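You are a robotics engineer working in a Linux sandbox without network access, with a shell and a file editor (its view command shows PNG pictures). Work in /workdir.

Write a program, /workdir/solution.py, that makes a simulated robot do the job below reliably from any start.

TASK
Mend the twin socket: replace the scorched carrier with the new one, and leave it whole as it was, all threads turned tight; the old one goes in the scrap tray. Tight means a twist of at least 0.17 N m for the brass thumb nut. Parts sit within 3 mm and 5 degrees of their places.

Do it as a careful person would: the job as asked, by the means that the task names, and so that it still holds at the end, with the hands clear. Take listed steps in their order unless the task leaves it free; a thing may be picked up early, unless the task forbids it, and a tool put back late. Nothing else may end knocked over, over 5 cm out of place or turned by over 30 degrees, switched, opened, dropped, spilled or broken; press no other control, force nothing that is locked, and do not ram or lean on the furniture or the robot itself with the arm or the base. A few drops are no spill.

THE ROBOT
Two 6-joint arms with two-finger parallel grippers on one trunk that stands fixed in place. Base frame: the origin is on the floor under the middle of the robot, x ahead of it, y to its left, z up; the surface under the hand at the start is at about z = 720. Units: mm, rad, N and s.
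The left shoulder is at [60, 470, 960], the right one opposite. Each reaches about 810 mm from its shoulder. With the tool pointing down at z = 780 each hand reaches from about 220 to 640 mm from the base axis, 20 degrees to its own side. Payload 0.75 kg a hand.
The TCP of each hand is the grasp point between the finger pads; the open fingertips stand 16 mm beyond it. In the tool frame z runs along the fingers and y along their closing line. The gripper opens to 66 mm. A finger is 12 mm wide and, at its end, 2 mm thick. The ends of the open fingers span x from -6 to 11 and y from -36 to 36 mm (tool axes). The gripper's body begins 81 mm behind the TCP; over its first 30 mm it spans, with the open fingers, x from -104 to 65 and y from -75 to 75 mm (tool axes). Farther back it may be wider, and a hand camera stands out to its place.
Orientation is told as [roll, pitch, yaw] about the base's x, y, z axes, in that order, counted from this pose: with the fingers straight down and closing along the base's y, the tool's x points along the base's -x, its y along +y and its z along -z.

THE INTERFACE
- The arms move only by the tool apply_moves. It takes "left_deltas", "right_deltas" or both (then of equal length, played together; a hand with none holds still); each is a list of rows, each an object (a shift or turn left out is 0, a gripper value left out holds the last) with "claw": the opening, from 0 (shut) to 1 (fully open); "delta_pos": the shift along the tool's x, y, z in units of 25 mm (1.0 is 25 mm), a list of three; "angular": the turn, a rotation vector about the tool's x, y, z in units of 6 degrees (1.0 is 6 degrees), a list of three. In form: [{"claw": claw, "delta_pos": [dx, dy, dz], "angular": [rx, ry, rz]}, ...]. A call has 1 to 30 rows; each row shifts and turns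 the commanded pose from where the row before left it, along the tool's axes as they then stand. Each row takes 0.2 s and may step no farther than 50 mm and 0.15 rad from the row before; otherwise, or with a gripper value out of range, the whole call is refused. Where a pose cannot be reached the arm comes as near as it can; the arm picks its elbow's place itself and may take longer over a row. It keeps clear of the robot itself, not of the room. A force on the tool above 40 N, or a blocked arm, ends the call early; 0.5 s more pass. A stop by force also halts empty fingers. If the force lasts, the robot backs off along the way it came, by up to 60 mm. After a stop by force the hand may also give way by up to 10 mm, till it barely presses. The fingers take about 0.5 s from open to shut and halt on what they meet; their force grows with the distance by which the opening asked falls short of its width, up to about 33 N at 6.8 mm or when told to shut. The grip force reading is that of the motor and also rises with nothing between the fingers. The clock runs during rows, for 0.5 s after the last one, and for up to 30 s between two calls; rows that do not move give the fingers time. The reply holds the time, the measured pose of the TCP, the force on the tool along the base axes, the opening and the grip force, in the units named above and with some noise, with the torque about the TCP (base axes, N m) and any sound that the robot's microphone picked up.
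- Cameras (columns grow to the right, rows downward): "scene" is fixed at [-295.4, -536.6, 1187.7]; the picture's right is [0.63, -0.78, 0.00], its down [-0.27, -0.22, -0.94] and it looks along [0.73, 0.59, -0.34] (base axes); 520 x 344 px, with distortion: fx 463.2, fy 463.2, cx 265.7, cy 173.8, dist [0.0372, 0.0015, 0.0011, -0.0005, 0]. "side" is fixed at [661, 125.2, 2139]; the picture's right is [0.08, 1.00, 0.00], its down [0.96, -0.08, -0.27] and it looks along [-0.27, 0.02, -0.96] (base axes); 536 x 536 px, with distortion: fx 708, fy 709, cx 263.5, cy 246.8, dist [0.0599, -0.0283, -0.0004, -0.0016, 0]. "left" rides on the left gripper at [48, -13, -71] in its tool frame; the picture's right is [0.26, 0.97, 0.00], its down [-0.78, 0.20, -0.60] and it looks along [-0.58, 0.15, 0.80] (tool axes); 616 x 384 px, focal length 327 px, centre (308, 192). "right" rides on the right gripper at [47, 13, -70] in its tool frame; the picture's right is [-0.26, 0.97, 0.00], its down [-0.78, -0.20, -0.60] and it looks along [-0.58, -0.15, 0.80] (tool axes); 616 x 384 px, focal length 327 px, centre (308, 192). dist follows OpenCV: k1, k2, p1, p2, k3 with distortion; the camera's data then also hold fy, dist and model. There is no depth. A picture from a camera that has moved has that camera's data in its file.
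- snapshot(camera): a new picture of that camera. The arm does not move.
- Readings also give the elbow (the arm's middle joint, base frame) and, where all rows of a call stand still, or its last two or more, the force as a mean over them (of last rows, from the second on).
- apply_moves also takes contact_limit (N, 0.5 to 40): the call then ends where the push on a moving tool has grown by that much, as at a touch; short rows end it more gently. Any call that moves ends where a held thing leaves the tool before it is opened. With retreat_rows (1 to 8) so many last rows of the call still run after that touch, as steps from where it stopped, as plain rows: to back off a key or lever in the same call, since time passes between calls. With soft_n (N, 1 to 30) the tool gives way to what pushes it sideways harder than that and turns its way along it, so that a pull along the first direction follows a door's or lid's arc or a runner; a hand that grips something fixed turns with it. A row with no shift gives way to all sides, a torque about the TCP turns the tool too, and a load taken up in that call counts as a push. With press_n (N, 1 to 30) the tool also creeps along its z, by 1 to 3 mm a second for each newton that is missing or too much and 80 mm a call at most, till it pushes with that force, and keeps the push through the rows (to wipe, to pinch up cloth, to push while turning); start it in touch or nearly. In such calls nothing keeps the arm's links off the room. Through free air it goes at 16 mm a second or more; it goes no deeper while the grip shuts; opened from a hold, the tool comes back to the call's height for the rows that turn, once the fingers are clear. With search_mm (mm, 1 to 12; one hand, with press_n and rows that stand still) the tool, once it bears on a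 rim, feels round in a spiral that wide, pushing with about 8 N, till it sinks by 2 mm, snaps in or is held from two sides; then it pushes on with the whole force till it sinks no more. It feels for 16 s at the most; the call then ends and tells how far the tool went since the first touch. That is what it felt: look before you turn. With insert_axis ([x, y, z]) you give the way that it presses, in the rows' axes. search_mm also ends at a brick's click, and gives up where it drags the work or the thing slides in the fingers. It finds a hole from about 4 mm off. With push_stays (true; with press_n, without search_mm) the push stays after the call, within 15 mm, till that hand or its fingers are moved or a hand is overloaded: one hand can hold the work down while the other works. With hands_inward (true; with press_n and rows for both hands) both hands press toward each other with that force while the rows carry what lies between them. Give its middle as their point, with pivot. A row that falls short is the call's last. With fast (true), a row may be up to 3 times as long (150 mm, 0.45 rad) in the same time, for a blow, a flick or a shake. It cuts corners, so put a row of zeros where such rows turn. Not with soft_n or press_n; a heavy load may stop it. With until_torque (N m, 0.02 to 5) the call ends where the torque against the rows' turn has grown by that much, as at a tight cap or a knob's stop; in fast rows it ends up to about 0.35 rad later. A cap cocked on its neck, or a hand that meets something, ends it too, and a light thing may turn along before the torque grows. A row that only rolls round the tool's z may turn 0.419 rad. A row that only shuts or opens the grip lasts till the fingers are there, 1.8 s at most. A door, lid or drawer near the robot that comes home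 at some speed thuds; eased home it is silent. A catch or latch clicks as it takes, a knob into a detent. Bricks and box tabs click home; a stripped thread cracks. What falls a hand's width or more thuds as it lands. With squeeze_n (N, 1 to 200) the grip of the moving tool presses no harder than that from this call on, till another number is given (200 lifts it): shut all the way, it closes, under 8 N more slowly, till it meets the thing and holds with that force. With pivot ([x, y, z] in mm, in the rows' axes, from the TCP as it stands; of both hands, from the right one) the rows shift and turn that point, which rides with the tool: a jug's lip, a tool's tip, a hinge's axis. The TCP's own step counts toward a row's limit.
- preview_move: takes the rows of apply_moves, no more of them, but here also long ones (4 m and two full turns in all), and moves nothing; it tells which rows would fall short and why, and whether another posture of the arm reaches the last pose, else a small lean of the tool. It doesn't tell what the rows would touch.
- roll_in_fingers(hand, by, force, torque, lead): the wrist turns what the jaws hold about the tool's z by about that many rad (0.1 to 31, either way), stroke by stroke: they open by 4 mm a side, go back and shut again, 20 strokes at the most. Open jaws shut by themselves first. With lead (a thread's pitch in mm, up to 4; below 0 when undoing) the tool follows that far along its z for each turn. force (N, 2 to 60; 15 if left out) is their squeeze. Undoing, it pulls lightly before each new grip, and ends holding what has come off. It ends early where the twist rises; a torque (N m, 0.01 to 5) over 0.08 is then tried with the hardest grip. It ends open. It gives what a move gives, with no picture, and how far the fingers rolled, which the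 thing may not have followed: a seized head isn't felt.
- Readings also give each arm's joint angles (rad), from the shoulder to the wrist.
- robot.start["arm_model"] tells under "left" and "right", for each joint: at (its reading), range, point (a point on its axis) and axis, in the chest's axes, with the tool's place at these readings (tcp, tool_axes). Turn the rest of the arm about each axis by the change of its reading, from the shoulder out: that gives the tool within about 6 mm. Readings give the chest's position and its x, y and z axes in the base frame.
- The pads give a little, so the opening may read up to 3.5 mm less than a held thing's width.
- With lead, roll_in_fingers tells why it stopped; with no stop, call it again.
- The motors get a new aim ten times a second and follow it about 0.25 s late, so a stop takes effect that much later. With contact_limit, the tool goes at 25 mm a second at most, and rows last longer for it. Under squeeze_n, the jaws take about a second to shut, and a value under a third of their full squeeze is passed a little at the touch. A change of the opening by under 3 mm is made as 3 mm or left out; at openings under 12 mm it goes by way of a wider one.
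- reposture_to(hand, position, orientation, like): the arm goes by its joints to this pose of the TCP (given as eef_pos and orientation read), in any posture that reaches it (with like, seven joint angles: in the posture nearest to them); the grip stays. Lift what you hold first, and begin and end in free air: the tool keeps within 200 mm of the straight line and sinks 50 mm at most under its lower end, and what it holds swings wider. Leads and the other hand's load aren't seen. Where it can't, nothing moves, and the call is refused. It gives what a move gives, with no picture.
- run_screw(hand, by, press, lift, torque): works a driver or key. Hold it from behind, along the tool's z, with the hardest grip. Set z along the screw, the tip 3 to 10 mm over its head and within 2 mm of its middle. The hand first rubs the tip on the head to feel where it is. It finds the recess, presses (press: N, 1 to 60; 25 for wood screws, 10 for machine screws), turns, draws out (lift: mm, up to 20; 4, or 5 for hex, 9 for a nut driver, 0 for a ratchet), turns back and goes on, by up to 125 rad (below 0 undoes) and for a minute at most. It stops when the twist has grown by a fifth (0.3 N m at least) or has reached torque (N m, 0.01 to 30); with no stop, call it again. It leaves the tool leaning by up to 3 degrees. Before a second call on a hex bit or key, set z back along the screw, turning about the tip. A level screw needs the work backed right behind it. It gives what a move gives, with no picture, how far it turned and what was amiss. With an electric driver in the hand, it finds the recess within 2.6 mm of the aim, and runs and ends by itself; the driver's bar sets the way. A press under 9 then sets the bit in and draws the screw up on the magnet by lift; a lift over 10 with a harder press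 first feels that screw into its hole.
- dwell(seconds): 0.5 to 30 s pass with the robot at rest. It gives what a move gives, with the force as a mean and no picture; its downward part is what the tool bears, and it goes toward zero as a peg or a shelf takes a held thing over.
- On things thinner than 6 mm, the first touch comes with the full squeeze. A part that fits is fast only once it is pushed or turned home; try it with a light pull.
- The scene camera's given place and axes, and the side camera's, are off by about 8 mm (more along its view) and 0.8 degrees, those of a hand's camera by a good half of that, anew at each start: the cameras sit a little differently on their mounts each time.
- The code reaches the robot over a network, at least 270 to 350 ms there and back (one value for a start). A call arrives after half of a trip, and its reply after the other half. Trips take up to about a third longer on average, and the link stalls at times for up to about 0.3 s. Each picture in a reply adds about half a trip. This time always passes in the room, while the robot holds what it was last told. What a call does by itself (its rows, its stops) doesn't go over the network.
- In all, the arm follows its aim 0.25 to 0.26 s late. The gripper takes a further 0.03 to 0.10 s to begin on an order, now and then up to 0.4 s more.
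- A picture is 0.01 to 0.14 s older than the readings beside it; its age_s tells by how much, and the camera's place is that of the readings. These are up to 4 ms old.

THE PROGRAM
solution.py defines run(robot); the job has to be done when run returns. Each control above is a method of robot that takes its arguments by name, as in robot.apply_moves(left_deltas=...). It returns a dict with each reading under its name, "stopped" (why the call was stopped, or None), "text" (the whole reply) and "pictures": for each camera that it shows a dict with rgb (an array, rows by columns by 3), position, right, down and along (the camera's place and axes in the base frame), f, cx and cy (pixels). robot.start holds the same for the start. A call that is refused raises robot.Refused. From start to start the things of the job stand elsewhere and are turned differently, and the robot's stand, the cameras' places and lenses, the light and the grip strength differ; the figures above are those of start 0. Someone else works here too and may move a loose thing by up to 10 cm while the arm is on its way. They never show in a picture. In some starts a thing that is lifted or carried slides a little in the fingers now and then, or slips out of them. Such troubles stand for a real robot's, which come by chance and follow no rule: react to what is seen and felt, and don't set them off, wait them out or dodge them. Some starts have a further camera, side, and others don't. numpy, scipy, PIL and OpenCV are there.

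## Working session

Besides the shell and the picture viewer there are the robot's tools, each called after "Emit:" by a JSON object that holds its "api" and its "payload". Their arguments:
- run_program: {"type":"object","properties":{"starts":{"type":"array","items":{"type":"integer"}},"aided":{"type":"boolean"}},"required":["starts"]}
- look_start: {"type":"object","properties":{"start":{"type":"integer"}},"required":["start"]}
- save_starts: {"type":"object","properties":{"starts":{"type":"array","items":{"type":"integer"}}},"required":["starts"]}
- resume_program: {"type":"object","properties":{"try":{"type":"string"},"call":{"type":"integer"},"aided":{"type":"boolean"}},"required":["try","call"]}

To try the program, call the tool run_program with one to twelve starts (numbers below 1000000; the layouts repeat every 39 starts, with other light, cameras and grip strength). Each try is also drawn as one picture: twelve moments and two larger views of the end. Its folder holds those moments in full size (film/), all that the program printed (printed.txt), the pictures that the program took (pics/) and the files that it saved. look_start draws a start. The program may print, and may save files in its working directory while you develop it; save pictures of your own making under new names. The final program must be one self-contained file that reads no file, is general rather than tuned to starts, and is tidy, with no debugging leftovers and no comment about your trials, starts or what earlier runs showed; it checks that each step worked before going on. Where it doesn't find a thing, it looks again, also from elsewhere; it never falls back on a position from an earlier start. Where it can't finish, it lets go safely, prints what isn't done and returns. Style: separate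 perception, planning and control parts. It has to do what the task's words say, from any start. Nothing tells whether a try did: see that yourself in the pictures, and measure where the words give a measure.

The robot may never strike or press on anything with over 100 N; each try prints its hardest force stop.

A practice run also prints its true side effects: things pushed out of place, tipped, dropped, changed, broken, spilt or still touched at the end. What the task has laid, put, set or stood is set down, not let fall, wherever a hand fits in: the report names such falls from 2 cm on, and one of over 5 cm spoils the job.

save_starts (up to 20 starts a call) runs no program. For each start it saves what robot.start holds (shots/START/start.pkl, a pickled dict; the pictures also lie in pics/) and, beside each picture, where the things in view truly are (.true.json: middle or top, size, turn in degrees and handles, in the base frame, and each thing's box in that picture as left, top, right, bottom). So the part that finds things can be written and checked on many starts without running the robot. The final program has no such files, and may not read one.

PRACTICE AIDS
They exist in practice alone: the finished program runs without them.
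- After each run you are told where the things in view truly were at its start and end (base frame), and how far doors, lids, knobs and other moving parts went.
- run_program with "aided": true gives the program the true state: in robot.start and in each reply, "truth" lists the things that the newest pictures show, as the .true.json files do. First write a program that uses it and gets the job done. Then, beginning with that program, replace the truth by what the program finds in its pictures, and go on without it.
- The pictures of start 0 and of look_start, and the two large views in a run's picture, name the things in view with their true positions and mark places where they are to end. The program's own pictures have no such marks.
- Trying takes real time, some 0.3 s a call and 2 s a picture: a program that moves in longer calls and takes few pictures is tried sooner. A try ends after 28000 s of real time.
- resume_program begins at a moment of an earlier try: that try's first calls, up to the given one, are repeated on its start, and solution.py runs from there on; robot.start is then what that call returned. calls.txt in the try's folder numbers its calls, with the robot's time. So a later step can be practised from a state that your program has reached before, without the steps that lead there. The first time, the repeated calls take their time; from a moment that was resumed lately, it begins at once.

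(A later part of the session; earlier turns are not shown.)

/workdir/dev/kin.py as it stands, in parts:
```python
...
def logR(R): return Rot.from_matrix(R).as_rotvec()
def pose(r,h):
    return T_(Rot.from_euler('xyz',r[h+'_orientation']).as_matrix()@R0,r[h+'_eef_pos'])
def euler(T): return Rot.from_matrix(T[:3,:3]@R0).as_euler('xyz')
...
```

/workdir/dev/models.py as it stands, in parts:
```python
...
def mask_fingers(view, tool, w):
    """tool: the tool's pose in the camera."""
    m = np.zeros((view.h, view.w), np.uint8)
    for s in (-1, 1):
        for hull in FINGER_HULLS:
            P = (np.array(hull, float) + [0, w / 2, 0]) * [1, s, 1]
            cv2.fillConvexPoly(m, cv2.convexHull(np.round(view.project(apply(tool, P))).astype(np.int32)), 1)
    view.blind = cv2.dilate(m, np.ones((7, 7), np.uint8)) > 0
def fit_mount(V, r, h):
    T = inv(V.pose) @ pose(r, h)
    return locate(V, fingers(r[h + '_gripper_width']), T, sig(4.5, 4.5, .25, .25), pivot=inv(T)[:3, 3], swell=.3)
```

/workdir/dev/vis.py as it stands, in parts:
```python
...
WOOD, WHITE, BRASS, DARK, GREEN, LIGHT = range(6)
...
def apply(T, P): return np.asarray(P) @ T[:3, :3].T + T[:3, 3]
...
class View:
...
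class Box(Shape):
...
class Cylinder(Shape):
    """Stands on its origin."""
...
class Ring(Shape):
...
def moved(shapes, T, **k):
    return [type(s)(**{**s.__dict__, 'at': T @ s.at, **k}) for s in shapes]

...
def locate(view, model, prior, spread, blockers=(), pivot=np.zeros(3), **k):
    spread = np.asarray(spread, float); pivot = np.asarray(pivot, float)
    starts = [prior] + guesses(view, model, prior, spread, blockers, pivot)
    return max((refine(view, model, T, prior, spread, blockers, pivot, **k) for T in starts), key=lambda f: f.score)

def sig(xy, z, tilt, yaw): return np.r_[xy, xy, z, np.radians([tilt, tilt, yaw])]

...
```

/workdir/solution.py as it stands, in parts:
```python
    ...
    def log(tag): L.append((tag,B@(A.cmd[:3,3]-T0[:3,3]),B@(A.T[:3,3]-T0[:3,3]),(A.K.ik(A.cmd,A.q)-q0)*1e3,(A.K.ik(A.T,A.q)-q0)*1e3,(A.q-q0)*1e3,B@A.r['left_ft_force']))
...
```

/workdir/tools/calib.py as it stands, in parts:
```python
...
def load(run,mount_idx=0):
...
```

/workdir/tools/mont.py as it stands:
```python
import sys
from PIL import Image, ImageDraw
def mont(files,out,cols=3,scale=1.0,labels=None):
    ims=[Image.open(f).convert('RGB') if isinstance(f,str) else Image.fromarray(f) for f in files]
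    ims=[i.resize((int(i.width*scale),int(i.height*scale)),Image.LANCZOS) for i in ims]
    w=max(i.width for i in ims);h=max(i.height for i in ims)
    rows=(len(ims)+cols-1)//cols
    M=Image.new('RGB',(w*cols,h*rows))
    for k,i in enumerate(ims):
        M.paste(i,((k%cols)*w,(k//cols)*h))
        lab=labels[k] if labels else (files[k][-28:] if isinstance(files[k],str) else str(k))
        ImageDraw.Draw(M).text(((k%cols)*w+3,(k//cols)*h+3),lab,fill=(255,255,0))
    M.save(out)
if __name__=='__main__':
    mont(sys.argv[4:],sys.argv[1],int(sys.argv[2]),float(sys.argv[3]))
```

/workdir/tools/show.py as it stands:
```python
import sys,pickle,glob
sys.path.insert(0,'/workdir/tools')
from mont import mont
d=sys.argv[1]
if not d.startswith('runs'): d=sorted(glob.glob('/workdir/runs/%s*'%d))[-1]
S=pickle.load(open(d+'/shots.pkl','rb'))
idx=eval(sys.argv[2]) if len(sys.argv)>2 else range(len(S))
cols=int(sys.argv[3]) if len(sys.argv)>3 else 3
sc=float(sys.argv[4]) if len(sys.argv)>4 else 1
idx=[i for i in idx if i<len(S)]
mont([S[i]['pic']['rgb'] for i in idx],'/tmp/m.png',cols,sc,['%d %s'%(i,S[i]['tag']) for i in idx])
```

```bash
cd /workdir; d=$(ls -d runs/* | tail -1); python3 - <<E
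import pickle,numpy as np
np.set_printoptions(precision=1,suppress=True,linewidth=250)
L=pickle.load(open('$d/log.pkl','rb'))
f=lambda a:' '.join('%4.1f'%x for x in a);g=lambda a:' '.join('%4.0f'%x for x in a)
for n,ax,js in (('tan',1,[0]),('rad',0,[1,2,4]),('z',2,[1,2,4])):
    S=[l for l in L if l[0]==n]
    print(n,'\ncmd',f([l[1][ax] for l in S]))
    for a in range(3):print('p%d '%a,f([l[2][a] for l in S]))
    print('F  ',g([l[6][ax] for l in S]))
    for j in js: print('c%d '%j,g([l[3][j] for l in S]));print('q%d '%j,g([l[4][j] for l in S]))
E
```

```text
tan 
cmd  0.4  0.8  1.2  1.6  2.0  2.4  2.8  3.2  3.6  4.0  4.4  4.8  5.2  5.6  6.0  5.6  5.2  4.8  4.4  4.0  3.6  3.2  2.8  2.4  2.0  1.6  1.2  0.8  0.4  0.0 -0.4 -0.8 -1.2 -1.6 -2.0
p0  -4.7 -4.5 -4.3 -4.1 -4.0 -3.8 -3.8 -3.7 -3.6 -3.6 -3.6 -3.6 -3.5 -3.4 -3.5 -3.5 -3.5 -3.5 -3.7 -3.6 -3.6 -3.4 -3.5 -3.5 -3.6 -3.5 -3.3 -3.3 -3.3 -3.2 -3.2 -3.0 -3.0 -2.9 -2.9
p1   0.4  0.3  0.4  0.7  0.7  0.8  1.9  2.0  2.0  2.5  2.5  2.5  2.5  3.0  3.7  3.9  3.9  4.0  4.0  3.9  3.6  2.6  2.4  2.4  2.3  2.1  1.0  0.9  0.7  0.5  0.5 -0.2 -0.2 -0.4 -0.5
p2  -4.5 -4.5 -4.5 -4.4 -4.4 -4.4 -4.3 -4.3 -4.4 -4.5 -4.6 -4.7 -4.7 -4.7 -4.9 -4.9 -5.0 -5.1 -5.2 -5.3 -5.4 -5.4 -5.5 -5.5 -5.6 -5.7 -5.5 -5.5 -5.6 -5.6 -5.6 -5.9 -6.0 -6.0 -6.0
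F     -0    1   -0   -0   -0   -0   -0   -1   -0   -1   -0    0   -0   -0   -0   -0   -0    0   -1   -0    1   -0   -0    0    0    1    1    0    1    1    1    0    1    1    1
c0    -1   -2   -3   -4   -5   -6   -7   -8   -9   -9  -10  -11  -12  -13  -14  -13  -12  -11  -10   -9   -9   -8   -7   -6   -5   -4   -3   -2   -1    0    1    2    3    4    5
q0    -1   -0   -1   -2   -2   -2   -5   -5   -5   -6   -6   -6   -5   -6   -8   -9   -9   -9   -9   -9   -9   -6   -6   -6   -6   -5   -2   -2   -2   -1   -1    0    0    1    1
rad 
cmd  0.5  1.0  1.5  2.0  2.5  3.0  3.5  4.0  4.5  5.0  5.5  6.0  6.5  7.0  7.5  7.0  6.5  6.0  5.5  5.0  4.5  4.0  3.5  3.0  2.5  2.0  1.5  1.0  0.5  0.0 -0.5 -1.0 -1.5 -2.0 -2.5
p0  -2.7 -2.7 -2.5 -2.4 -2.2 -1.1 -1.0 -0.7  0.3  0.7  1.0  1.1  2.3  2.6  2.9  3.0  3.2  3.2  3.2  3.0  2.9  2.7  2.0  1.8  0.1 -0.2 -1.1 -2.0 -2.3 -2.5 -2.6 -3.7 -3.9 -4.8 -5.7
p1  -0.5 -0.5 -0.4 -0.6 -0.5 -0.6 -0.6 -0.5 -0.2 -0.2 -0.2 -0.2 -0.2 -0.1 -0.1 -0.1  0.4  0.5  0.5  0.5  0.5  0.4  0.4  0.4  0.3  0.2  0.2  0.1  0.2  0.1  0.1  0.3  0.3  0.2  0.3
p2  -6.0 -6.0 -5.9 -5.7 -5.5 -5.9 -5.8 -5.6 -5.0 -4.9 -4.7 -5.0 -5.6 -5.8 -5.7 -5.2 -5.2 -5.2 -5.3 -5.4 -5.6 -5.8 -6.6 -6.8 -7.9 -8.1 -8.8 -9.5 -9.6 -9.7 -9.8 -10.4 -10.5 -11.1 -12.1
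F     -5   -8  -11  -12  -13  -14  -12  -11  -14  -12  -12  -14  -15  -14  -13  -10   -7   -3    0   -0    5    3    8    7   10    5    9   10    9    9    9   11   11   12   12
c1     1    3    4    5    7    8   10   11   12   14   15   17   18   19   21   19   18   17   15   14   12   11   10    8    7    5    4    3    1   -0   -1   -3   -4   -5   -7
q1    12   12   13   13   13   16   17   17   18   19   19   20   24   26   26   26   26   26   26   26   26   26   27   27   27   27   26   27   26   26   26   26   25   25   25
c2    -2   -5   -7   -9  -12  -14  -16  -19  -21  -23  -26  -28  -30  -33  -35  -33  -30  -28  -26  -23  -21  -19  -16  -14  -12   -9   -7   -5   -2    0    2    5    7    9   11
q2     3    3    2    1   -0   -4   -5   -6  -11  -12  -14  -14  -19  -20  -22  -23  -24  -23  -23  -23  -22  -22  -20  -19  -14  -14   -9   -8   -6   -5   -4   -2   -0    3    7
c4     1    2    3    4    5    6    7    8    8    9   10   11   12   13   14   13   12   11   10    9    8    8    7    6    5    4    3    2    1   -0   -1   -2   -3   -4   -5
q4     1    1    2    3    4    3    5    5    8    8    9    9    9    9   10   12   12   12   12   11   10   11   11   10    9   11    7    8    8    7    6    6    6    5    1
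z 
cmd  1.0  2.0  3.0  4.0  5.0  6.0  7.0  8.0  9.0 10.0 11.0 12.0 13.0 14.0 15.0 14.0 13.0 12.0 11.0 10.0  9.0  8.0  7.0  6.0  5.0  4.0  3.0  2.0  1.0  0.0 -1.0 -2.0 -3.0 -4.0 -5.0
p0  -5.7 -5.5 -5.7 -6.1 -6.4 -6.8 -6.7 -7.3 -7.5 -7.8 -7.6 -8.0 -8.3 -8.2 -8.2 -7.8 -7.5 -7.1 -6.0 -5.0 -4.8 -4.2 -3.9 -3.5 -2.9 -3.0 -2.8 -2.4 -1.5 -1.4 -0.8 -0.6 -0.8 -0.5 -0.8
p1  -0.1 -0.1 -0.3 -0.2 -0.2 -0.2 -0.2 -0.4 -0.4 -0.3 -0.3 -0.3 -0.2 -0.2 -0.2 -0.1 -0.4 -0.5 -0.3 -0.2 -0.1 -0.2 -0.2  0.1  0.0  0.0 -0.0  0.0  0.2  0.1  0.1  0.2  0.1  0.1  0.1
p2  -11.9 -11.7 -11.7 -11.5 -11.2 -10.6 -10.2 -9.9 -9.5 -9.1 -7.5 -7.1 -6.3 -4.6 -3.6 -3.1 -2.7 -2.4 -2.4 -2.2 -2.2 -2.1 -2.2 -2.4 -2.3 -2.4 -2.5 -2.7 -3.0 -3.2 -3.5 -3.8 -4.9 -5.4 -6.0
F     -4   -4   -4   -5   -5   -6   -6   -7   -7   -7   -7   -8   -9   -7   -8   -6   -5   -2   -1   -1   -1    0    0    1    2    1    2    2    4    4    4    5    5    4    5
c1    -2   -4   -5   -7   -9  -11  -12  -14  -16  -17  -19  -21  -23  -24  -26  -24  -23  -21  -19  -17  -16  -14  -12  -11   -9   -7   -5   -4   -2    0    2    4    5    7    9
q1    24   24   24   23   23   23   23   22   21   20   17   17   15   12   11   10   10   10   10    9    9    9    9    9    8    8    8    8    9    9   10   10   12   13   13
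c2    -1   -2   -3   -4   -5   -6   -7   -8   -9  -10  -11  -13  -14  -15  -16  -15  -14  -13  -11  -10   -9   -8   -7   -6   -5   -4   -3   -2   -1   -0    1    2    3    4    5
q2     7    7    7    7    6    4    3    3    3    3    2    1   -0   -0   -3   -4   -6   -6   -6   -7   -6   -7   -5   -5   -5   -4   -4   -3   -3   -3   -2   -1   -1   -0    2
c4     3    6    8   11   14   17   19   22   25   28   31   33   36   39   42   39   36   33   31   28   25   22   19   17   14   11    8    6    3    0   -3   -6   -8  -11  -14
q4     2    2    2    4    8   14   15   19   20   22   25   29   33   35   41   40   42   42   36   32   30   28   25   22   18   18   16   12    8    8    3   -0   -1   -5   -7
```

```bash
cd /workdir; cat > dev/ctl.py <<'E'
from models import *
import pickle
np.set_printoptions(precision=2,suppress=True,linewidth=200)
Z = np.array([0, 0, 1.])
def down(p, yaw): return T_(rv([0, 0, yaw]) @ R0, p)
def shifted(T, d): return T_(T[:3, :3], T[:3, 3] + d)
def between(A, B, f): return T_(rv(logR(B[:3, :3] @ A[:3, :3].T) * f) @ A[:3, :3], A[:3, 3] + (B[:3, 3] - A[:3, 3]) * f)
def gap(A, B): return np.r_[B[:3, 3] - A[:3, 3], logR(B[:3, :3] @ A[:3, :3].T)]
SHOTS = []
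class Link:
    def __init__(s, robot):
        s.robot = robot; s.r = robot.start
    def call(s, name, **k):
        r = getattr(s.robot, name)(**k)
        if 'time_s' in r: s.r = r
        return r

class Arm:
    def __init__(s, link, h, start=None):
        s.link, s.h = link, h
        start = start or link.r
        s.K = Kin(start, h)
        s.cmd = s.read
        s.mid = np.array([0, -.015, -.005, 0, 0, 0]); s.half = np.array([.004, .014, .008, .004, .005, .004])
        s.P = np.array([np.diag([m, w]) ** 2 for m, w in zip([.002, .01, .006, .002, .003, .002], [.002, .006, .004, .002, .002, .002])])
        s.dR, s.dp = np.eye(3), np.zeros(3)
        V = View(start['pictures'][h])
        s.given = inv(V.pose) @ pose(start, h)
        s.mount = fit_mount(V, start, h).T
        s.verbose = False
    @property
    def r(s): return s.link.r
    @property
    def read(s): return pose(s.r, s.h)
    @property
    def width(s): return s.r[s.h + '_gripper_width']
    @property
    def force(s): return np.array(s.r.get(s.h + '_mean force', s.r[s.h + '_ft_force']))
    @property
    def q(s): return s.K.ik(s.read, np.array(s.r[s.h + '_joint angles'])[J6])
    def true(s, T=None):
        T = s.read if T is None else T
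        return T_(s.dR @ T[:3, :3], T[:3, 3] + s.dp)
    def as_read(s, T): return T_(s.dR.T @ T[:3, :3], T[:3, 3] - s.dp)
    def sync(s, T=None):
        q = s.q
        s.cmd = s.K.fk(q + s.mid) if T is None else T
        s.link.call('reposture_to', hand=s.h, position=list(s.cmd[:3, 3]), orientation=list(euler(s.cmd)), like=s.r[s.h + '_joint angles'])
    def send(s, Ts, claw=None, **k):
        rows, last = [], s.cmd
        for N in Ts:
            d = inv(last) @ N; last = N
            rows.append({'delta_pos': list(d[:3, 3] / 25), 'angular': list(logR(d[:3, :3]) / np.radians(6))} if np.abs(d - np.eye(4)).max() > 1e-7 else {})
        if claw is not None: rows[0]['claw'] = claw / 66
        for i in range(0, len(rows), 30):
            r = s.link.call('apply_moves', **{s.h + '_deltas': rows[i:i + 30]}, **k)
            if r['stopped']:
                print('STOP', r['stopped']); break
        s.cmd = last
        return r
    def learn(s, q0, qc, way, travel):
        q = s.q
        for j in range(6):
            s.P[j, 0, 0] += (s.half[j] * (.12 + travel / 300)) ** 2
            s.P[j, 1, 1] += (s.half[j] * .04) ** 2
            lag = qc[j] - q[j]
            if way[j] and ((q[j] - q0[j]) * way[j] > .003 or (lag - s.mid[j]) * way[j] > s.half[j]):
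                H = np.array([1, way[j]])
                G = s.P[j] @ H / (H @ s.P[j] @ H + .0022 ** 2)
                e = lag - s.mid[j] - way[j] * s.half[j]
                s.mid[j] += G[0] * e; s.half[j] = np.clip(s.half[j] + G[1] * e, .002, .04)
                s.P[j] -= np.outer(G, H @ s.P[j])
    def follow(s, qs, hold=1, learn=True, ease=0., still=.0015, **k):
        q0 = s.q
        lag = s.K.ik(s.cmd, q0) - q0
        lag = np.clip(lag, s.mid - .6 * s.half, s.mid + .6 * s.half)
        way = np.zeros(6); ref = q0.copy(); Ts = []
        for q in qs:
            new = np.abs(q - ref) > still
            way[new] = np.sign(q - ref)[new]; ref[new] = q[new]
            lag = np.where(way != 0, s.mid + way * s.half, lag)
            Ts.append(s.K.fk(q + lag))
        qc = qs[-1] + lag
        Ts += Ts[-1:] * hold
        if ease: Ts.append(s.K.fk(qc - way * s.half * ease))
        r = s.send(Ts, **k)
        if learn and not r['stopped']: s.learn(q0, qc, way, np.linalg.norm(s.read[:3, 3] - s.K.fk(q0)[:3, 3]))
        return r
    def line(s, T, step=20, **k):
        A, T = s.read, s.as_read(T)
        g = gap(A, T)
        n = int(max(1, np.ceil(np.linalg.norm(g[:3]) / step), np.ceil(np.linalg.norm(g[3:]) / .09)))
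        qs, q = [], s.q
        for f in np.r_[np.arange(1, n) / n, ([1 - .3 / n] if n > 1 else []), 1]:
            q = s.K.ik(between(A, T, f), q); qs.append(q)
        return s.follow(qs, **k)
    def settle(s, T, xy=.5, z=1.5, ang=.012, tries=8, **k):
        W = 1 / np.array([xy, xy, z, ang, ang, ang])
        for i in range(tries):
            e = gap(s.read, s.as_read(T))
            if s.verbose: print('   settle', i, e[:3], e[3:] * 1e3)
            if np.hypot(*e[:2]) < xy and abs(e[2]) < z and np.abs(e[3:]).max() < ang: return i
            q = s.q
            J = s.K.fk(q, True)[1] * W[:, None]
            best = None
            for m in range(1, 64):
                use = np.array([m >> j & 1 for j in range(6)], bool)
                dq = np.zeros(6); dq[use] = np.linalg.lstsq(J[:, use], e * W, rcond=None)[0]
                cost = np.sum((J @ dq - e * W) ** 2) + np.sum((J[:, use] * .0016) ** 2) * .5
                if best is None or cost < best[0]: best = cost, dq
            s.follow([q + best[1] * .9], hold=2, ease=.6, still=1e-6, **k)
        return tries
    def goto(s, T, **k):
        s.line(T); return s.settle(T, **k)
    def grip(s, w, **k):
        return s.link.call('apply_moves', **{s.h + '_deltas': [{'claw': w / 66}]}, **k)
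    def look(s, tag=''):
        p = s.link.call('snapshot', camera=s.h)
        V = View(p['pictures'][s.h]); mask_fingers(V, s.mount, s.width)
        V.read = V.pose @ s.given
        V.cam = s.true(V.read) @ inv(s.mount)
        V.truth = p.get('truth')
        SHOTS.append(dict(tag=tag, pic=p['pictures'][s.h], r={k: v for k, v in s.r.items() if k != 'pictures'}, truth=p.get('truth'), h=s.h, tool=s.mount, cam=V.cam))
        pickle.dump(SHOTS, open('shots.pkl', 'wb'))
        return V
    def anchor(s, V, T_cam, T_world):
        V.cam = T_world @ inv(T_cam)
        true = V.cam @ s.mount
        s.dR, s.dp = true[:3, :3] @ V.read[:3, :3].T, true[:3, 3] - V.read[:3, 3]
E
cat >> dev/models.py <<'E'
def block_model():
    return [Box((0,0,-10),size=(200,100,20),r=3,channel=WOOD,step=5,name='block')]+[Ring((s*88,0,0),radius=2.7,channel=DARK,n=8) for s in (-1,1)]
def cover_model():
    return [Box((0,0,20),size=(152,58,40),r=3.5,channel=WHITE,step=4,name='cover')]+[Ring((s*23,t*9.5,31),radius=2.6,channel=DARK,on='cover') for s in (-1,1) for t in (-1,1)]
def nut_model():
    return [Cylinder(radius=11.9,height=12,channel=BRASS,step=2.5)]
E
cat > solution.py <<'E'
import sys; sys.path.insert(0,'/workdir/dev')
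from ctl import *
def things(r,name): return [t for t in r['truth'] if t['name']==name and 'centre' in t]
def run(robot):
    L=Link(robot);A=Arm(L,'left')
    b=things(robot.start,'socket block')[0];a=np.radians(b['yaw']);B=T_(rv([0,0,a]),np.array(b['centre'])-[0,0,17])
    M=block_model()+cover_model()+moved(nut_model(),T_(p=(60,0,40)))+moved(nut_model(),T_(p=(-60,0,40)))
    def see(tag,sp):
        V=A.look(tag);f=locate(V,M,inv(V.cam)@B,sp,pivot=(0,0,40));A.anchor(V,f.T,B)
        print(tag,'%.2f'%f.share,A.dp,np.degrees(logR(A.dR)),'tool in block',apply(inv(B),A.true()[:3,3]))
    A.sync()
    at=lambda x,y,z,yaw=0:B@down([x,y,z],yaw)
    A.line(at(-60,0,110));see('first',sig(8,6,3,4))
    rng=np.random.default_rng(1)
    for i in range(6):
        T=at(-60+rng.uniform(-5,5),rng.uniform(-5,5),80+rng.uniform(-5,10))
        A.verbose=i<3
        print('tries',A.goto(T),gap(A.true(),T)[:3],A.mid*1e3,A.half*1e3);see('t',sig(2,2,1,1))
    A.verbose=False
    A.grip(40)
    A.goto(at(-60,0,72));see('hover',sig(2,2,1,1))
    A.goto(at(-60,0,58.5));see('low',sig(2,2,1,1))
    A.goto(at(-60,0,58.5))
    for k in range(3):
        r=L.call('roll_in_fingers',hand='left',by=-12,lead=-1.0,force=25)
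        print(r['text'][:1500] if k==0 else [l for l in r['text'].split('\n') if not l.startswith(('right','chest'))]);V=A.look('rolled');print(things({'truth':V.truth},'brass thumb nut'))
        if A.width<26:break
E
```

```text
(no output)
```

Emit:
{"api": "run_program", "payload": {"starts": [7], "aided": true}}

```text
start 7: the program ran to its end; ended at 114 s after 48 calls; force stops 0; side effects: socket nut0 is still touched; picture: runs/008_start7/film.png
truly, at the start (base frame, mm): socket block middle [381.0, 194.0, 757.0], turned -73.0 degrees; new carrier middle [344.0, 386.0, 734.0], turned -21.0 degrees; socket cover middle [381.0, 194.0, 760.0], turned -73.0 degrees; contact bar middle [390.0, 197.0, 758.0], turned -73.0 degrees; brass thumb nut middle [364.0, 252.0, 786.0], turned -73.0 degrees; brass thumb nut middle [398.0, 137.0, 786.0], turned -73.0 degrees; scrap tray top [413.0, -138.0, 724.0], turned -72.0 degrees; spares board middle [392.0, 383.0, 723.0], turned -92.0 degrees; clothes peg middle [410.0, 30.0, 725.0], turned -85.0 degrees; scrap tray middle [413.0, -138.0, 734.0], turned -72.0 degrees; leaflet middle [626.0, 345.0, 853.0], turned -93.0 degrees; tape drawer middle [403.0, 331.0, 606.0], slid to 0.0 (shut 0.0, open 260.0); cream plug of the power strip middle [685.0, -35.0, 743.0], turned -139.0 degrees; tool drawer middle [403.0, -206.0, 606.0], slid to 0.0 (shut 0.0, open 260.0)
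truly, at the end (base frame, mm): socket block middle [382.0, 195.0, 757.0], turned -74.0 degrees; new carrier middle [344.0, 386.0, 734.0], turned -21.0 degrees; socket cover middle [382.0, 195.0, 760.0], turned -74.0 degrees; contact bar middle [373.0, 193.0, 758.0], turned -74.0 degrees; contact bar middle [391.0, 198.0, 758.0], turned -74.0 degrees; brass thumb nut middle [366.0, 253.0, 787.0], turned 99.0 degrees; brass thumb nut middle [399.0, 138.0, 786.0], turned -74.0 degrees; scrap tray top [413.0, -138.0, 724.0], turned -72.0 degrees; spares board middle [392.0, 383.0, 723.0], turned -92.0 degrees; tape drawer middle [403.0, 331.0, 606.0], slid to 0.0 (shut 0.0, open 260.0); clothes peg middle [410.0, 30.0, 725.0], turned -85.0 degrees; leaflet middle [626.0, 345.0, 853.0], turned -93.0 degrees; scrap tray middle [413.0, -138.0, 734.0], turned -72.0 degrees; cream plug of the power strip middle [685.0, -35.0, 743.0], turned -139.0 degrees; tool drawer middle [403.0, -206.0, 606.0], slid to 0.0 (shut 0.0, open 260.0)
truly, parts that move: tape drawer slides from 0 (shut) to 260 (open) mm: 0 at the start, 0 to 0 on the way, 0 at the end; tool drawer slides from 0 (shut) to 260 (open) mm: 0 at the start, 0 to 0 on the way, 0 at the end
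5.28  8.28  2.6   3.18  2.  ]
t 0.77 [-1.81  0.93 -0.77] [-1.16 -0.36 -3.37] tool in block [-55.39  -1.48  81.53]
   settle 0 [-0.45 -0.35 -0.09] [-2.87 -0.59 -0.18]
   settle 1 [ 0.65 -0.25 -0.19] [ 1.33 -3.3   0.73]
   settle 2 [ 0.45 -0.55 -0.39] [ 1.33 -3.3   0.73]
   settle 3 [ 0.35 -0.55 -0.59] [ 1.33 -3.3   0.73]
   settle 4 [-0.55  0.75 -0.69] [ 9.77 -0.17  1.75]
   settle 5 [-0.25 -0.45 -0.59] [ 4.49 -3.2   2.72]
   settle 6 [ 0.05 -0.35 -0.39] [ 5.19 -5.07  1.68]
tries 6 [ 0.05 -0.35 -0.39] [ -0.67 -20.99  -5.97   0.75   1.82  -0.96] [ 3.54 15.62  8.84  2.14  2.76  2.43]
t 0.77 [-1.81  0.67 -0.43] [-1.13 -0.32 -3.34] tool in block [-56.82  -0.93  83.97]
tries 3 [-0.39  0.17 -0.2 ] [ -0.22 -19.99  -8.01   0.23   2.2   -0.29] [ 3.38 15.22  8.49  2.2   2.61  2.06]
t 0.75 [-2.07  0.97 -0.31] [-1.06 -0.31 -3.3 ] tool in block [-64.81   2.69  83.39]
tries 2 [-0.21  0.28  0.66] [ -0.25 -19.03 -10.93  -0.34   2.05  -0.05] [ 3.36 15.81  9.86  2.5   2.73  2.2 ]
t 0.74 [-1.93  1.02 -0.07] [-1.01 -0.24 -3.28] tool in block [-61.38   3.15  79.13]
tries 3 [ 0.05 -0.07  0.21] [ -1.1  -20.6  -12.43   0.16   2.43  -1.71] [ 3.03 14.9   9.36  2.34  2.55  2.  ]
t 0.75 [-2.21  1.   -0.2 ] [-0.98 -0.27 -3.29] tool in block [-60.61  -3.97  80.7 ]
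hover 0.72 [-1.79  0.7  -0.76] [-1.04 -0.56 -3.26] tool in block [-59.25   0.14  71.24]
low 0.68 [-1.68  0.71 -1.41] [-1.12 -0.89 -3.27] tool in block [-60.32  -0.25  57.89]
time_s: 113.8
left_eef_pos: [365.6, 254.2, 799.7]
left_orientation: [0.009, -0.03, 2.457]
left_ft_force: [1.3, -2.9, 0.8]
left_moment: [0.31, 0.04, -0.1]
left_gripper_width: 23.8
left_gripper_force: 22.3
left_joint angles: [0.611, 0.394, 0.0, 1.972, 0.01, 0.803, 3.061]
left_elbow: [200.0, 371.9, 1213.8]
right_eef_pos: [352.0, -39.5, 987.9]
right_orientation: [-0.01, 0.012, 0.0]
right_ft_force: [-0.6, -0.2, 0.3]
right_moment: [0.03, 0.01, -0.02]
right_gripper_width: 66.1
right_gripper_force: 0.0
right_joint angles: [0.974, 0.627, 0.0, 0.88, 0.005, 1.653, 0.972]
right_elbow: [186.0, -285.0, 1167.9]
chest position: [0.1, -0.1, 960.0]
chest axes: [[1.0, 0.0, 0.0], [0.0, 1.0, 0.0], [0.0, 0.0, 1.0]]
fingers rolled: -3.386
strokes: 6
stopped: the arm has no room for the strokes
[{'name': 'brass thumb nut', 'centre': [366.0, 253.0, 787.0], 'size': [25.0, 25.0, 13.0], 'yaw': 99.0, 'tilt': 0, 'foot_top_z': [780.0, 793.0]}, {'name': 'brass thumb nut', 'centre': [399.0, 138.0, 786.0], 'size': [25.0, 25.0, 13.0], 'yaw': -74.0, 'tilt': 0, 'foot_top_z': [780.0, 793.0]}]
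```

```bash
cd /workdir; d=$(ls -d runs/* | tail -1); head -60 $d/printed.txt | cut -c1-250; python3 tools/show.py 0 "range(7,13)" 3 .8
```

```text
first 0.81 [-2.07  0.89 -0.36] [-1.14 -0.35 -3.37] tool in block [-61.69  -1.39 107.34]
   settle 0 [ 0.07 -0.3   0.22] [-0.73  1.25 -2.31]
tries 0 [ 0.07 -0.3   0.22] [ -0.28 -18.76  -7.24   2.5    5.15  -0.87] [ 3.95 13.19  8.28  3.04  3.91  2.64]
t 0.74 [-2.06  0.74 -0.5 ] [-1.06 -0.29 -3.31] tool in block [-60.05   4.5   76.8 ]
   settle 0 [0.93 0.49 1.45] [-2.12 -5.12 -1.45]
   settle 1 [ 0.43  1.19 -0.05] [ 0.59 -0.91 -0.39]
   settle 2 [-0.17  0.19 -0.45] [-7.47  3.56 -1.23]
tries 2 [-0.17  0.19 -0.45] [ -0.79 -20.92  -7.24   1.59   4.19  -1.95] [ 3.62 15.28  8.28  2.6   3.18  2.  ]
t 0.77 [-1.81  0.93 -0.77] [-1.16 -0.36 -3.37] tool in block [-55.39  -1.48  81.53]
   settle 0 [-0.45 -0.35 -0.09] [-2.87 -0.59 -0.18]
   settle 1 [ 0.65 -0.25 -0.19] [ 1.33 -3.3   0.73]
   settle 2 [ 0.45 -0.55 -0.39] [ 1.33 -3.3   0.73]
   settle 3 [ 0.35 -0.55 -0.59] [ 1.33 -3.3   0.73]
   settle 4 [-0.55  0.75 -0.69] [ 9.77 -0.17  1.75]
   settle 5 [-0.25 -0.45 -0.59] [ 4.49 -3.2   2.72]
   settle 6 [ 0.05 -0.35 -0.39] [ 5.19 -5.07  1.68]
tries 6 [ 0.05 -0.35 -0.39] [ -0.67 -20.99  -5.97   0.75   1.82  -0.96] [ 3.54 15.62  8.84  2.14  2.76  2.43]
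t 0.77 [-1.81  0.67 -0.43] [-1.13 -0.32 -3.34] tool in block [-56.82  -0.93  83.97]
tries 3 [-0.39  0.17 -0.2 ] [ -0.22 -19.99  -8.01   0.23   2.2   -0.29] [ 3.38 15.22  8.49  2.2   2.61  2.06]
t 0.75 [-2.07  0.97 -0.31] [-1.06 -0.31 -3.3 ] tool in block [-64.81   2.69  83.39]
tries 2 [-0.21  0.28  0.66] [ -0.25 -19.03 -10.93  -0.34   2.05  -0.05] [ 3.36 15.81  9.86  2.5   2.73  2.2 ]
t 0.74 [-1.93  1.02 -0.07] [-1.01 -0.24 -3.28] tool in block [-61.38   3.15  79.13]
tries 3 [ 0.05 -0.07  0.21] [ -1.1  -20.6  -12.43   0.16   2.43  -1.71] [ 3.03 14.9   9.36  2.34  2.55  2.  ]
t 0.75 [-2.21  1.   -0.2 ] [-0.98 -0.27 -3.29] tool in block [-60.61  -3.97  80.7 ]
hover 0.72 [-1.79  0.7  -0.76] [-1.04 -0.56 -3.26] tool in block [-59.25   0.14  71.24]
low 0.68 [-1.68  0.71 -1.41] [-1.12 -0.89 -3.27] tool in block [-60.32  -0.25  57.89]
time_s: 113.8
left_eef_pos: [365.6, 254.2, 799.7]
left_orientation: [0.009, -0.03, 2.457]
left_ft_force: [1.3, -2.9, 0.8]
left_moment: [0.31, 0.04, -0.1]
left_gripper_width: 23.8
left_gripper_force: 22.3
left_joint angles: [0.611, 0.394, 0.0, 1.972, 0.01, 0.803, 3.061]
left_elbow: [200.0, 371.9, 1213.8]
right_eef_pos: [352.0, -39.5, 987.9]
right_orientation: [-0.01, 0.012, 0.0]
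right_ft_force: [-0.6, -0.2, 0.3]
right_moment: [0.03, 0.01, -0.02]
right_gripper_width: 66.1
right_gripper_force: 0.0
right_joint angles: [0.974, 0.627, 0.0, 0.88, 0.005, 1.653, 0.972]
right_elbow: [186.0, -285.0, 1167.9]
chest position: [0.1, -0.1, 960.0]
chest axes: [[1.0, 0.0, 0.0], [0.0, 1.0, 0.0], [0.0, 0.0, 1.0]]
fingers rolled: -3.386
strokes: 6
stopped: the arm has no room for the strokes
[{'name': 'brass thumb nut', 'centre': [366.0, 253.0, 787.0], 'size': [25.0, 25.0, 13.0], 'yaw': 99.0, 'tilt': 0, 'foot_top_z': [780.0, 793.0]}, {'name': 'brass thumb nut', 'centre': [399.0, 138.0, 786.0], 'size': [25.0, 25.0, 13.0], 'yaw': -74.0, 't
```

```bash
cd /workdir && ls -la . dev tools runs && wc -l dev/*.py solution.py && cat solution.py
```

```text
.:
total 84
drwxr-xr-x  8 agent agent  4096 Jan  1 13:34 .
drwxr-xr-x 22 root  root   4096 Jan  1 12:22 ..
drwxr-xr-x  3 agent agent  4096 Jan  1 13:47 dev
drwxr-xr-x  2 agent agent  4096 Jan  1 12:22 pics
drwxr-xr-x  8 agent agent  4096 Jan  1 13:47 runs
drwxr-xr-x 41 agent agent  4096 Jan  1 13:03 shots
-rw-r--r--  1 agent agent  1475 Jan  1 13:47 solution.py
drwxr-xr-x  3 agent agent  4096 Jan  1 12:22 start0
-rw-r--r--  1 agent agent 46012 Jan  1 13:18 summ.txt
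drwxr-xr-x  2 agent agent  4096 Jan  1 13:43 tools

dev:
total 48
drwxr-xr-x 3 agent agent  4096 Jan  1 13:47 .
drwxr-xr-x 8 agent agent  4096 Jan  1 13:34 ..
drwxr-xr-x 2 agent agent  4096 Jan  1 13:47 __pycache__
-rw-r--r-- 1 agent agent  1975 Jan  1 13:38 arm0.py
-rw-r--r-- 1 agent agent  6151 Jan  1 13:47 ctl.py
-rw-r--r-- 1 agent agent  1716 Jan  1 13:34 kin.py
-rw-r--r-- 1 agent agent  1748 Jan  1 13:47 models.py
-rw-r--r-- 1 agent agent 13103 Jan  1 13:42 vis.py

runs:
total 32
drwxr-xr-x 8 agent agent 4096 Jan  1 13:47 .
drwxr-xr-x 8 agent agent 4096 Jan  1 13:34 ..
drwxr-xr-x 4 agent agent 4096 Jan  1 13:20 003_start0
drwxr-xr-x 4 agent agent 4096 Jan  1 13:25 004_start0
drwxr-xr-x 4 agent agent 4096 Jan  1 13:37 005_start0
drwxr-xr-x 4 agent agent 4096 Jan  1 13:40 006_start7
drwxr-xr-x 4 agent agent 4096 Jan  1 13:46 007_start7
drwxr-xr-x 4 agent agent 4096 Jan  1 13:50 008_start7

tools:
total 28
drwxr-xr-x 2 agent agent 4096 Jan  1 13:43 .
drwxr-xr-x 8 agent agent 4096 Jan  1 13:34 ..
-rw-r--r-- 1 agent agent 2536 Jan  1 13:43 calib.py
-rw-r--r-- 1 agent agent  777 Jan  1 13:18 mont.py
-rw-r--r-- 1 agent agent 1062 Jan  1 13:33 reach.py
-rw-r--r-- 1 agent agent  501 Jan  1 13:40 show.py
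-rw-r--r-- 1 agent agent  688 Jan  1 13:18 summ.py
   43 dev/arm0.py
  129 dev/ctl.py
   40 dev/kin.py
   28 dev/models.py
  255 dev/vis.py
   27 solution.py
  522 total
import sys; sys.path.insert(0,'/workdir/dev')
from ctl import *
def things(r,name): return [t for t in r['truth'] if t['name']==name and 'centre' in t]
def run(robot):
    L=Link(robot);A=Arm(L,'left')
    b=things(robot.start,'socket block')[0];a=np.radians(b['yaw']);B=T_(rv([0,0,a]),np.array(b['centre'])-[0,0,17])
    M=block_model()+cover_model()+moved(nut_model(),T_(p=(60,0,40)))+moved(nut_model(),T_(p=(-60,0,40)))
    def see(tag,sp):
        V=A.look(tag);f=locate(V,M,inv(V.cam)@B,sp,pivot=(0,0,40));A.anchor(V,f.T,B)
        print(tag,'%.2f'%f.share,A.dp,np.degrees(logR(A.dR)),'tool in block',apply(inv(B),A.true()[:3,3]))
    A.sync()
    at=lambda x,y,z,yaw=0:B@down([x,y,z],yaw)
    A.line(at(-60,0,110));see('first',sig(8,6,3,4))
    rng=np.random.default_rng(1)
    for i in range(6):
        T=at(-60+rng.uniform(-5,5),rng.uniform(-5,5),80+rng.uniform(-5,10))
        A.verbose=i<3
        print('tries',A.goto(T),gap(A.true(),T)[:3],A.mid*1e3,A.half*1e3);see('t',sig(2,2,1,1))
    A.verbose=False
    A.grip(40)
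    A.goto(at(-60,0,72));see('hover',sig(2,2,1,1))
    A.goto(at(-60,0,58.5));see('low',sig(2,2,1,1))
    A.goto(at(-60,0,58.5))
    for k in range(3):
        r=L.call('roll_in_fingers',hand='left',by=-12,lead=-1.0,force=25)
        print(r['text'][:1500] if k==0 else [l for l in r['text'].split('\n') if not l.startswith(('right','chest'))]);V=A.look('rolled');print(things({'truth':V.truth},'brass thumb nut'))
        if A.width<26:break
```

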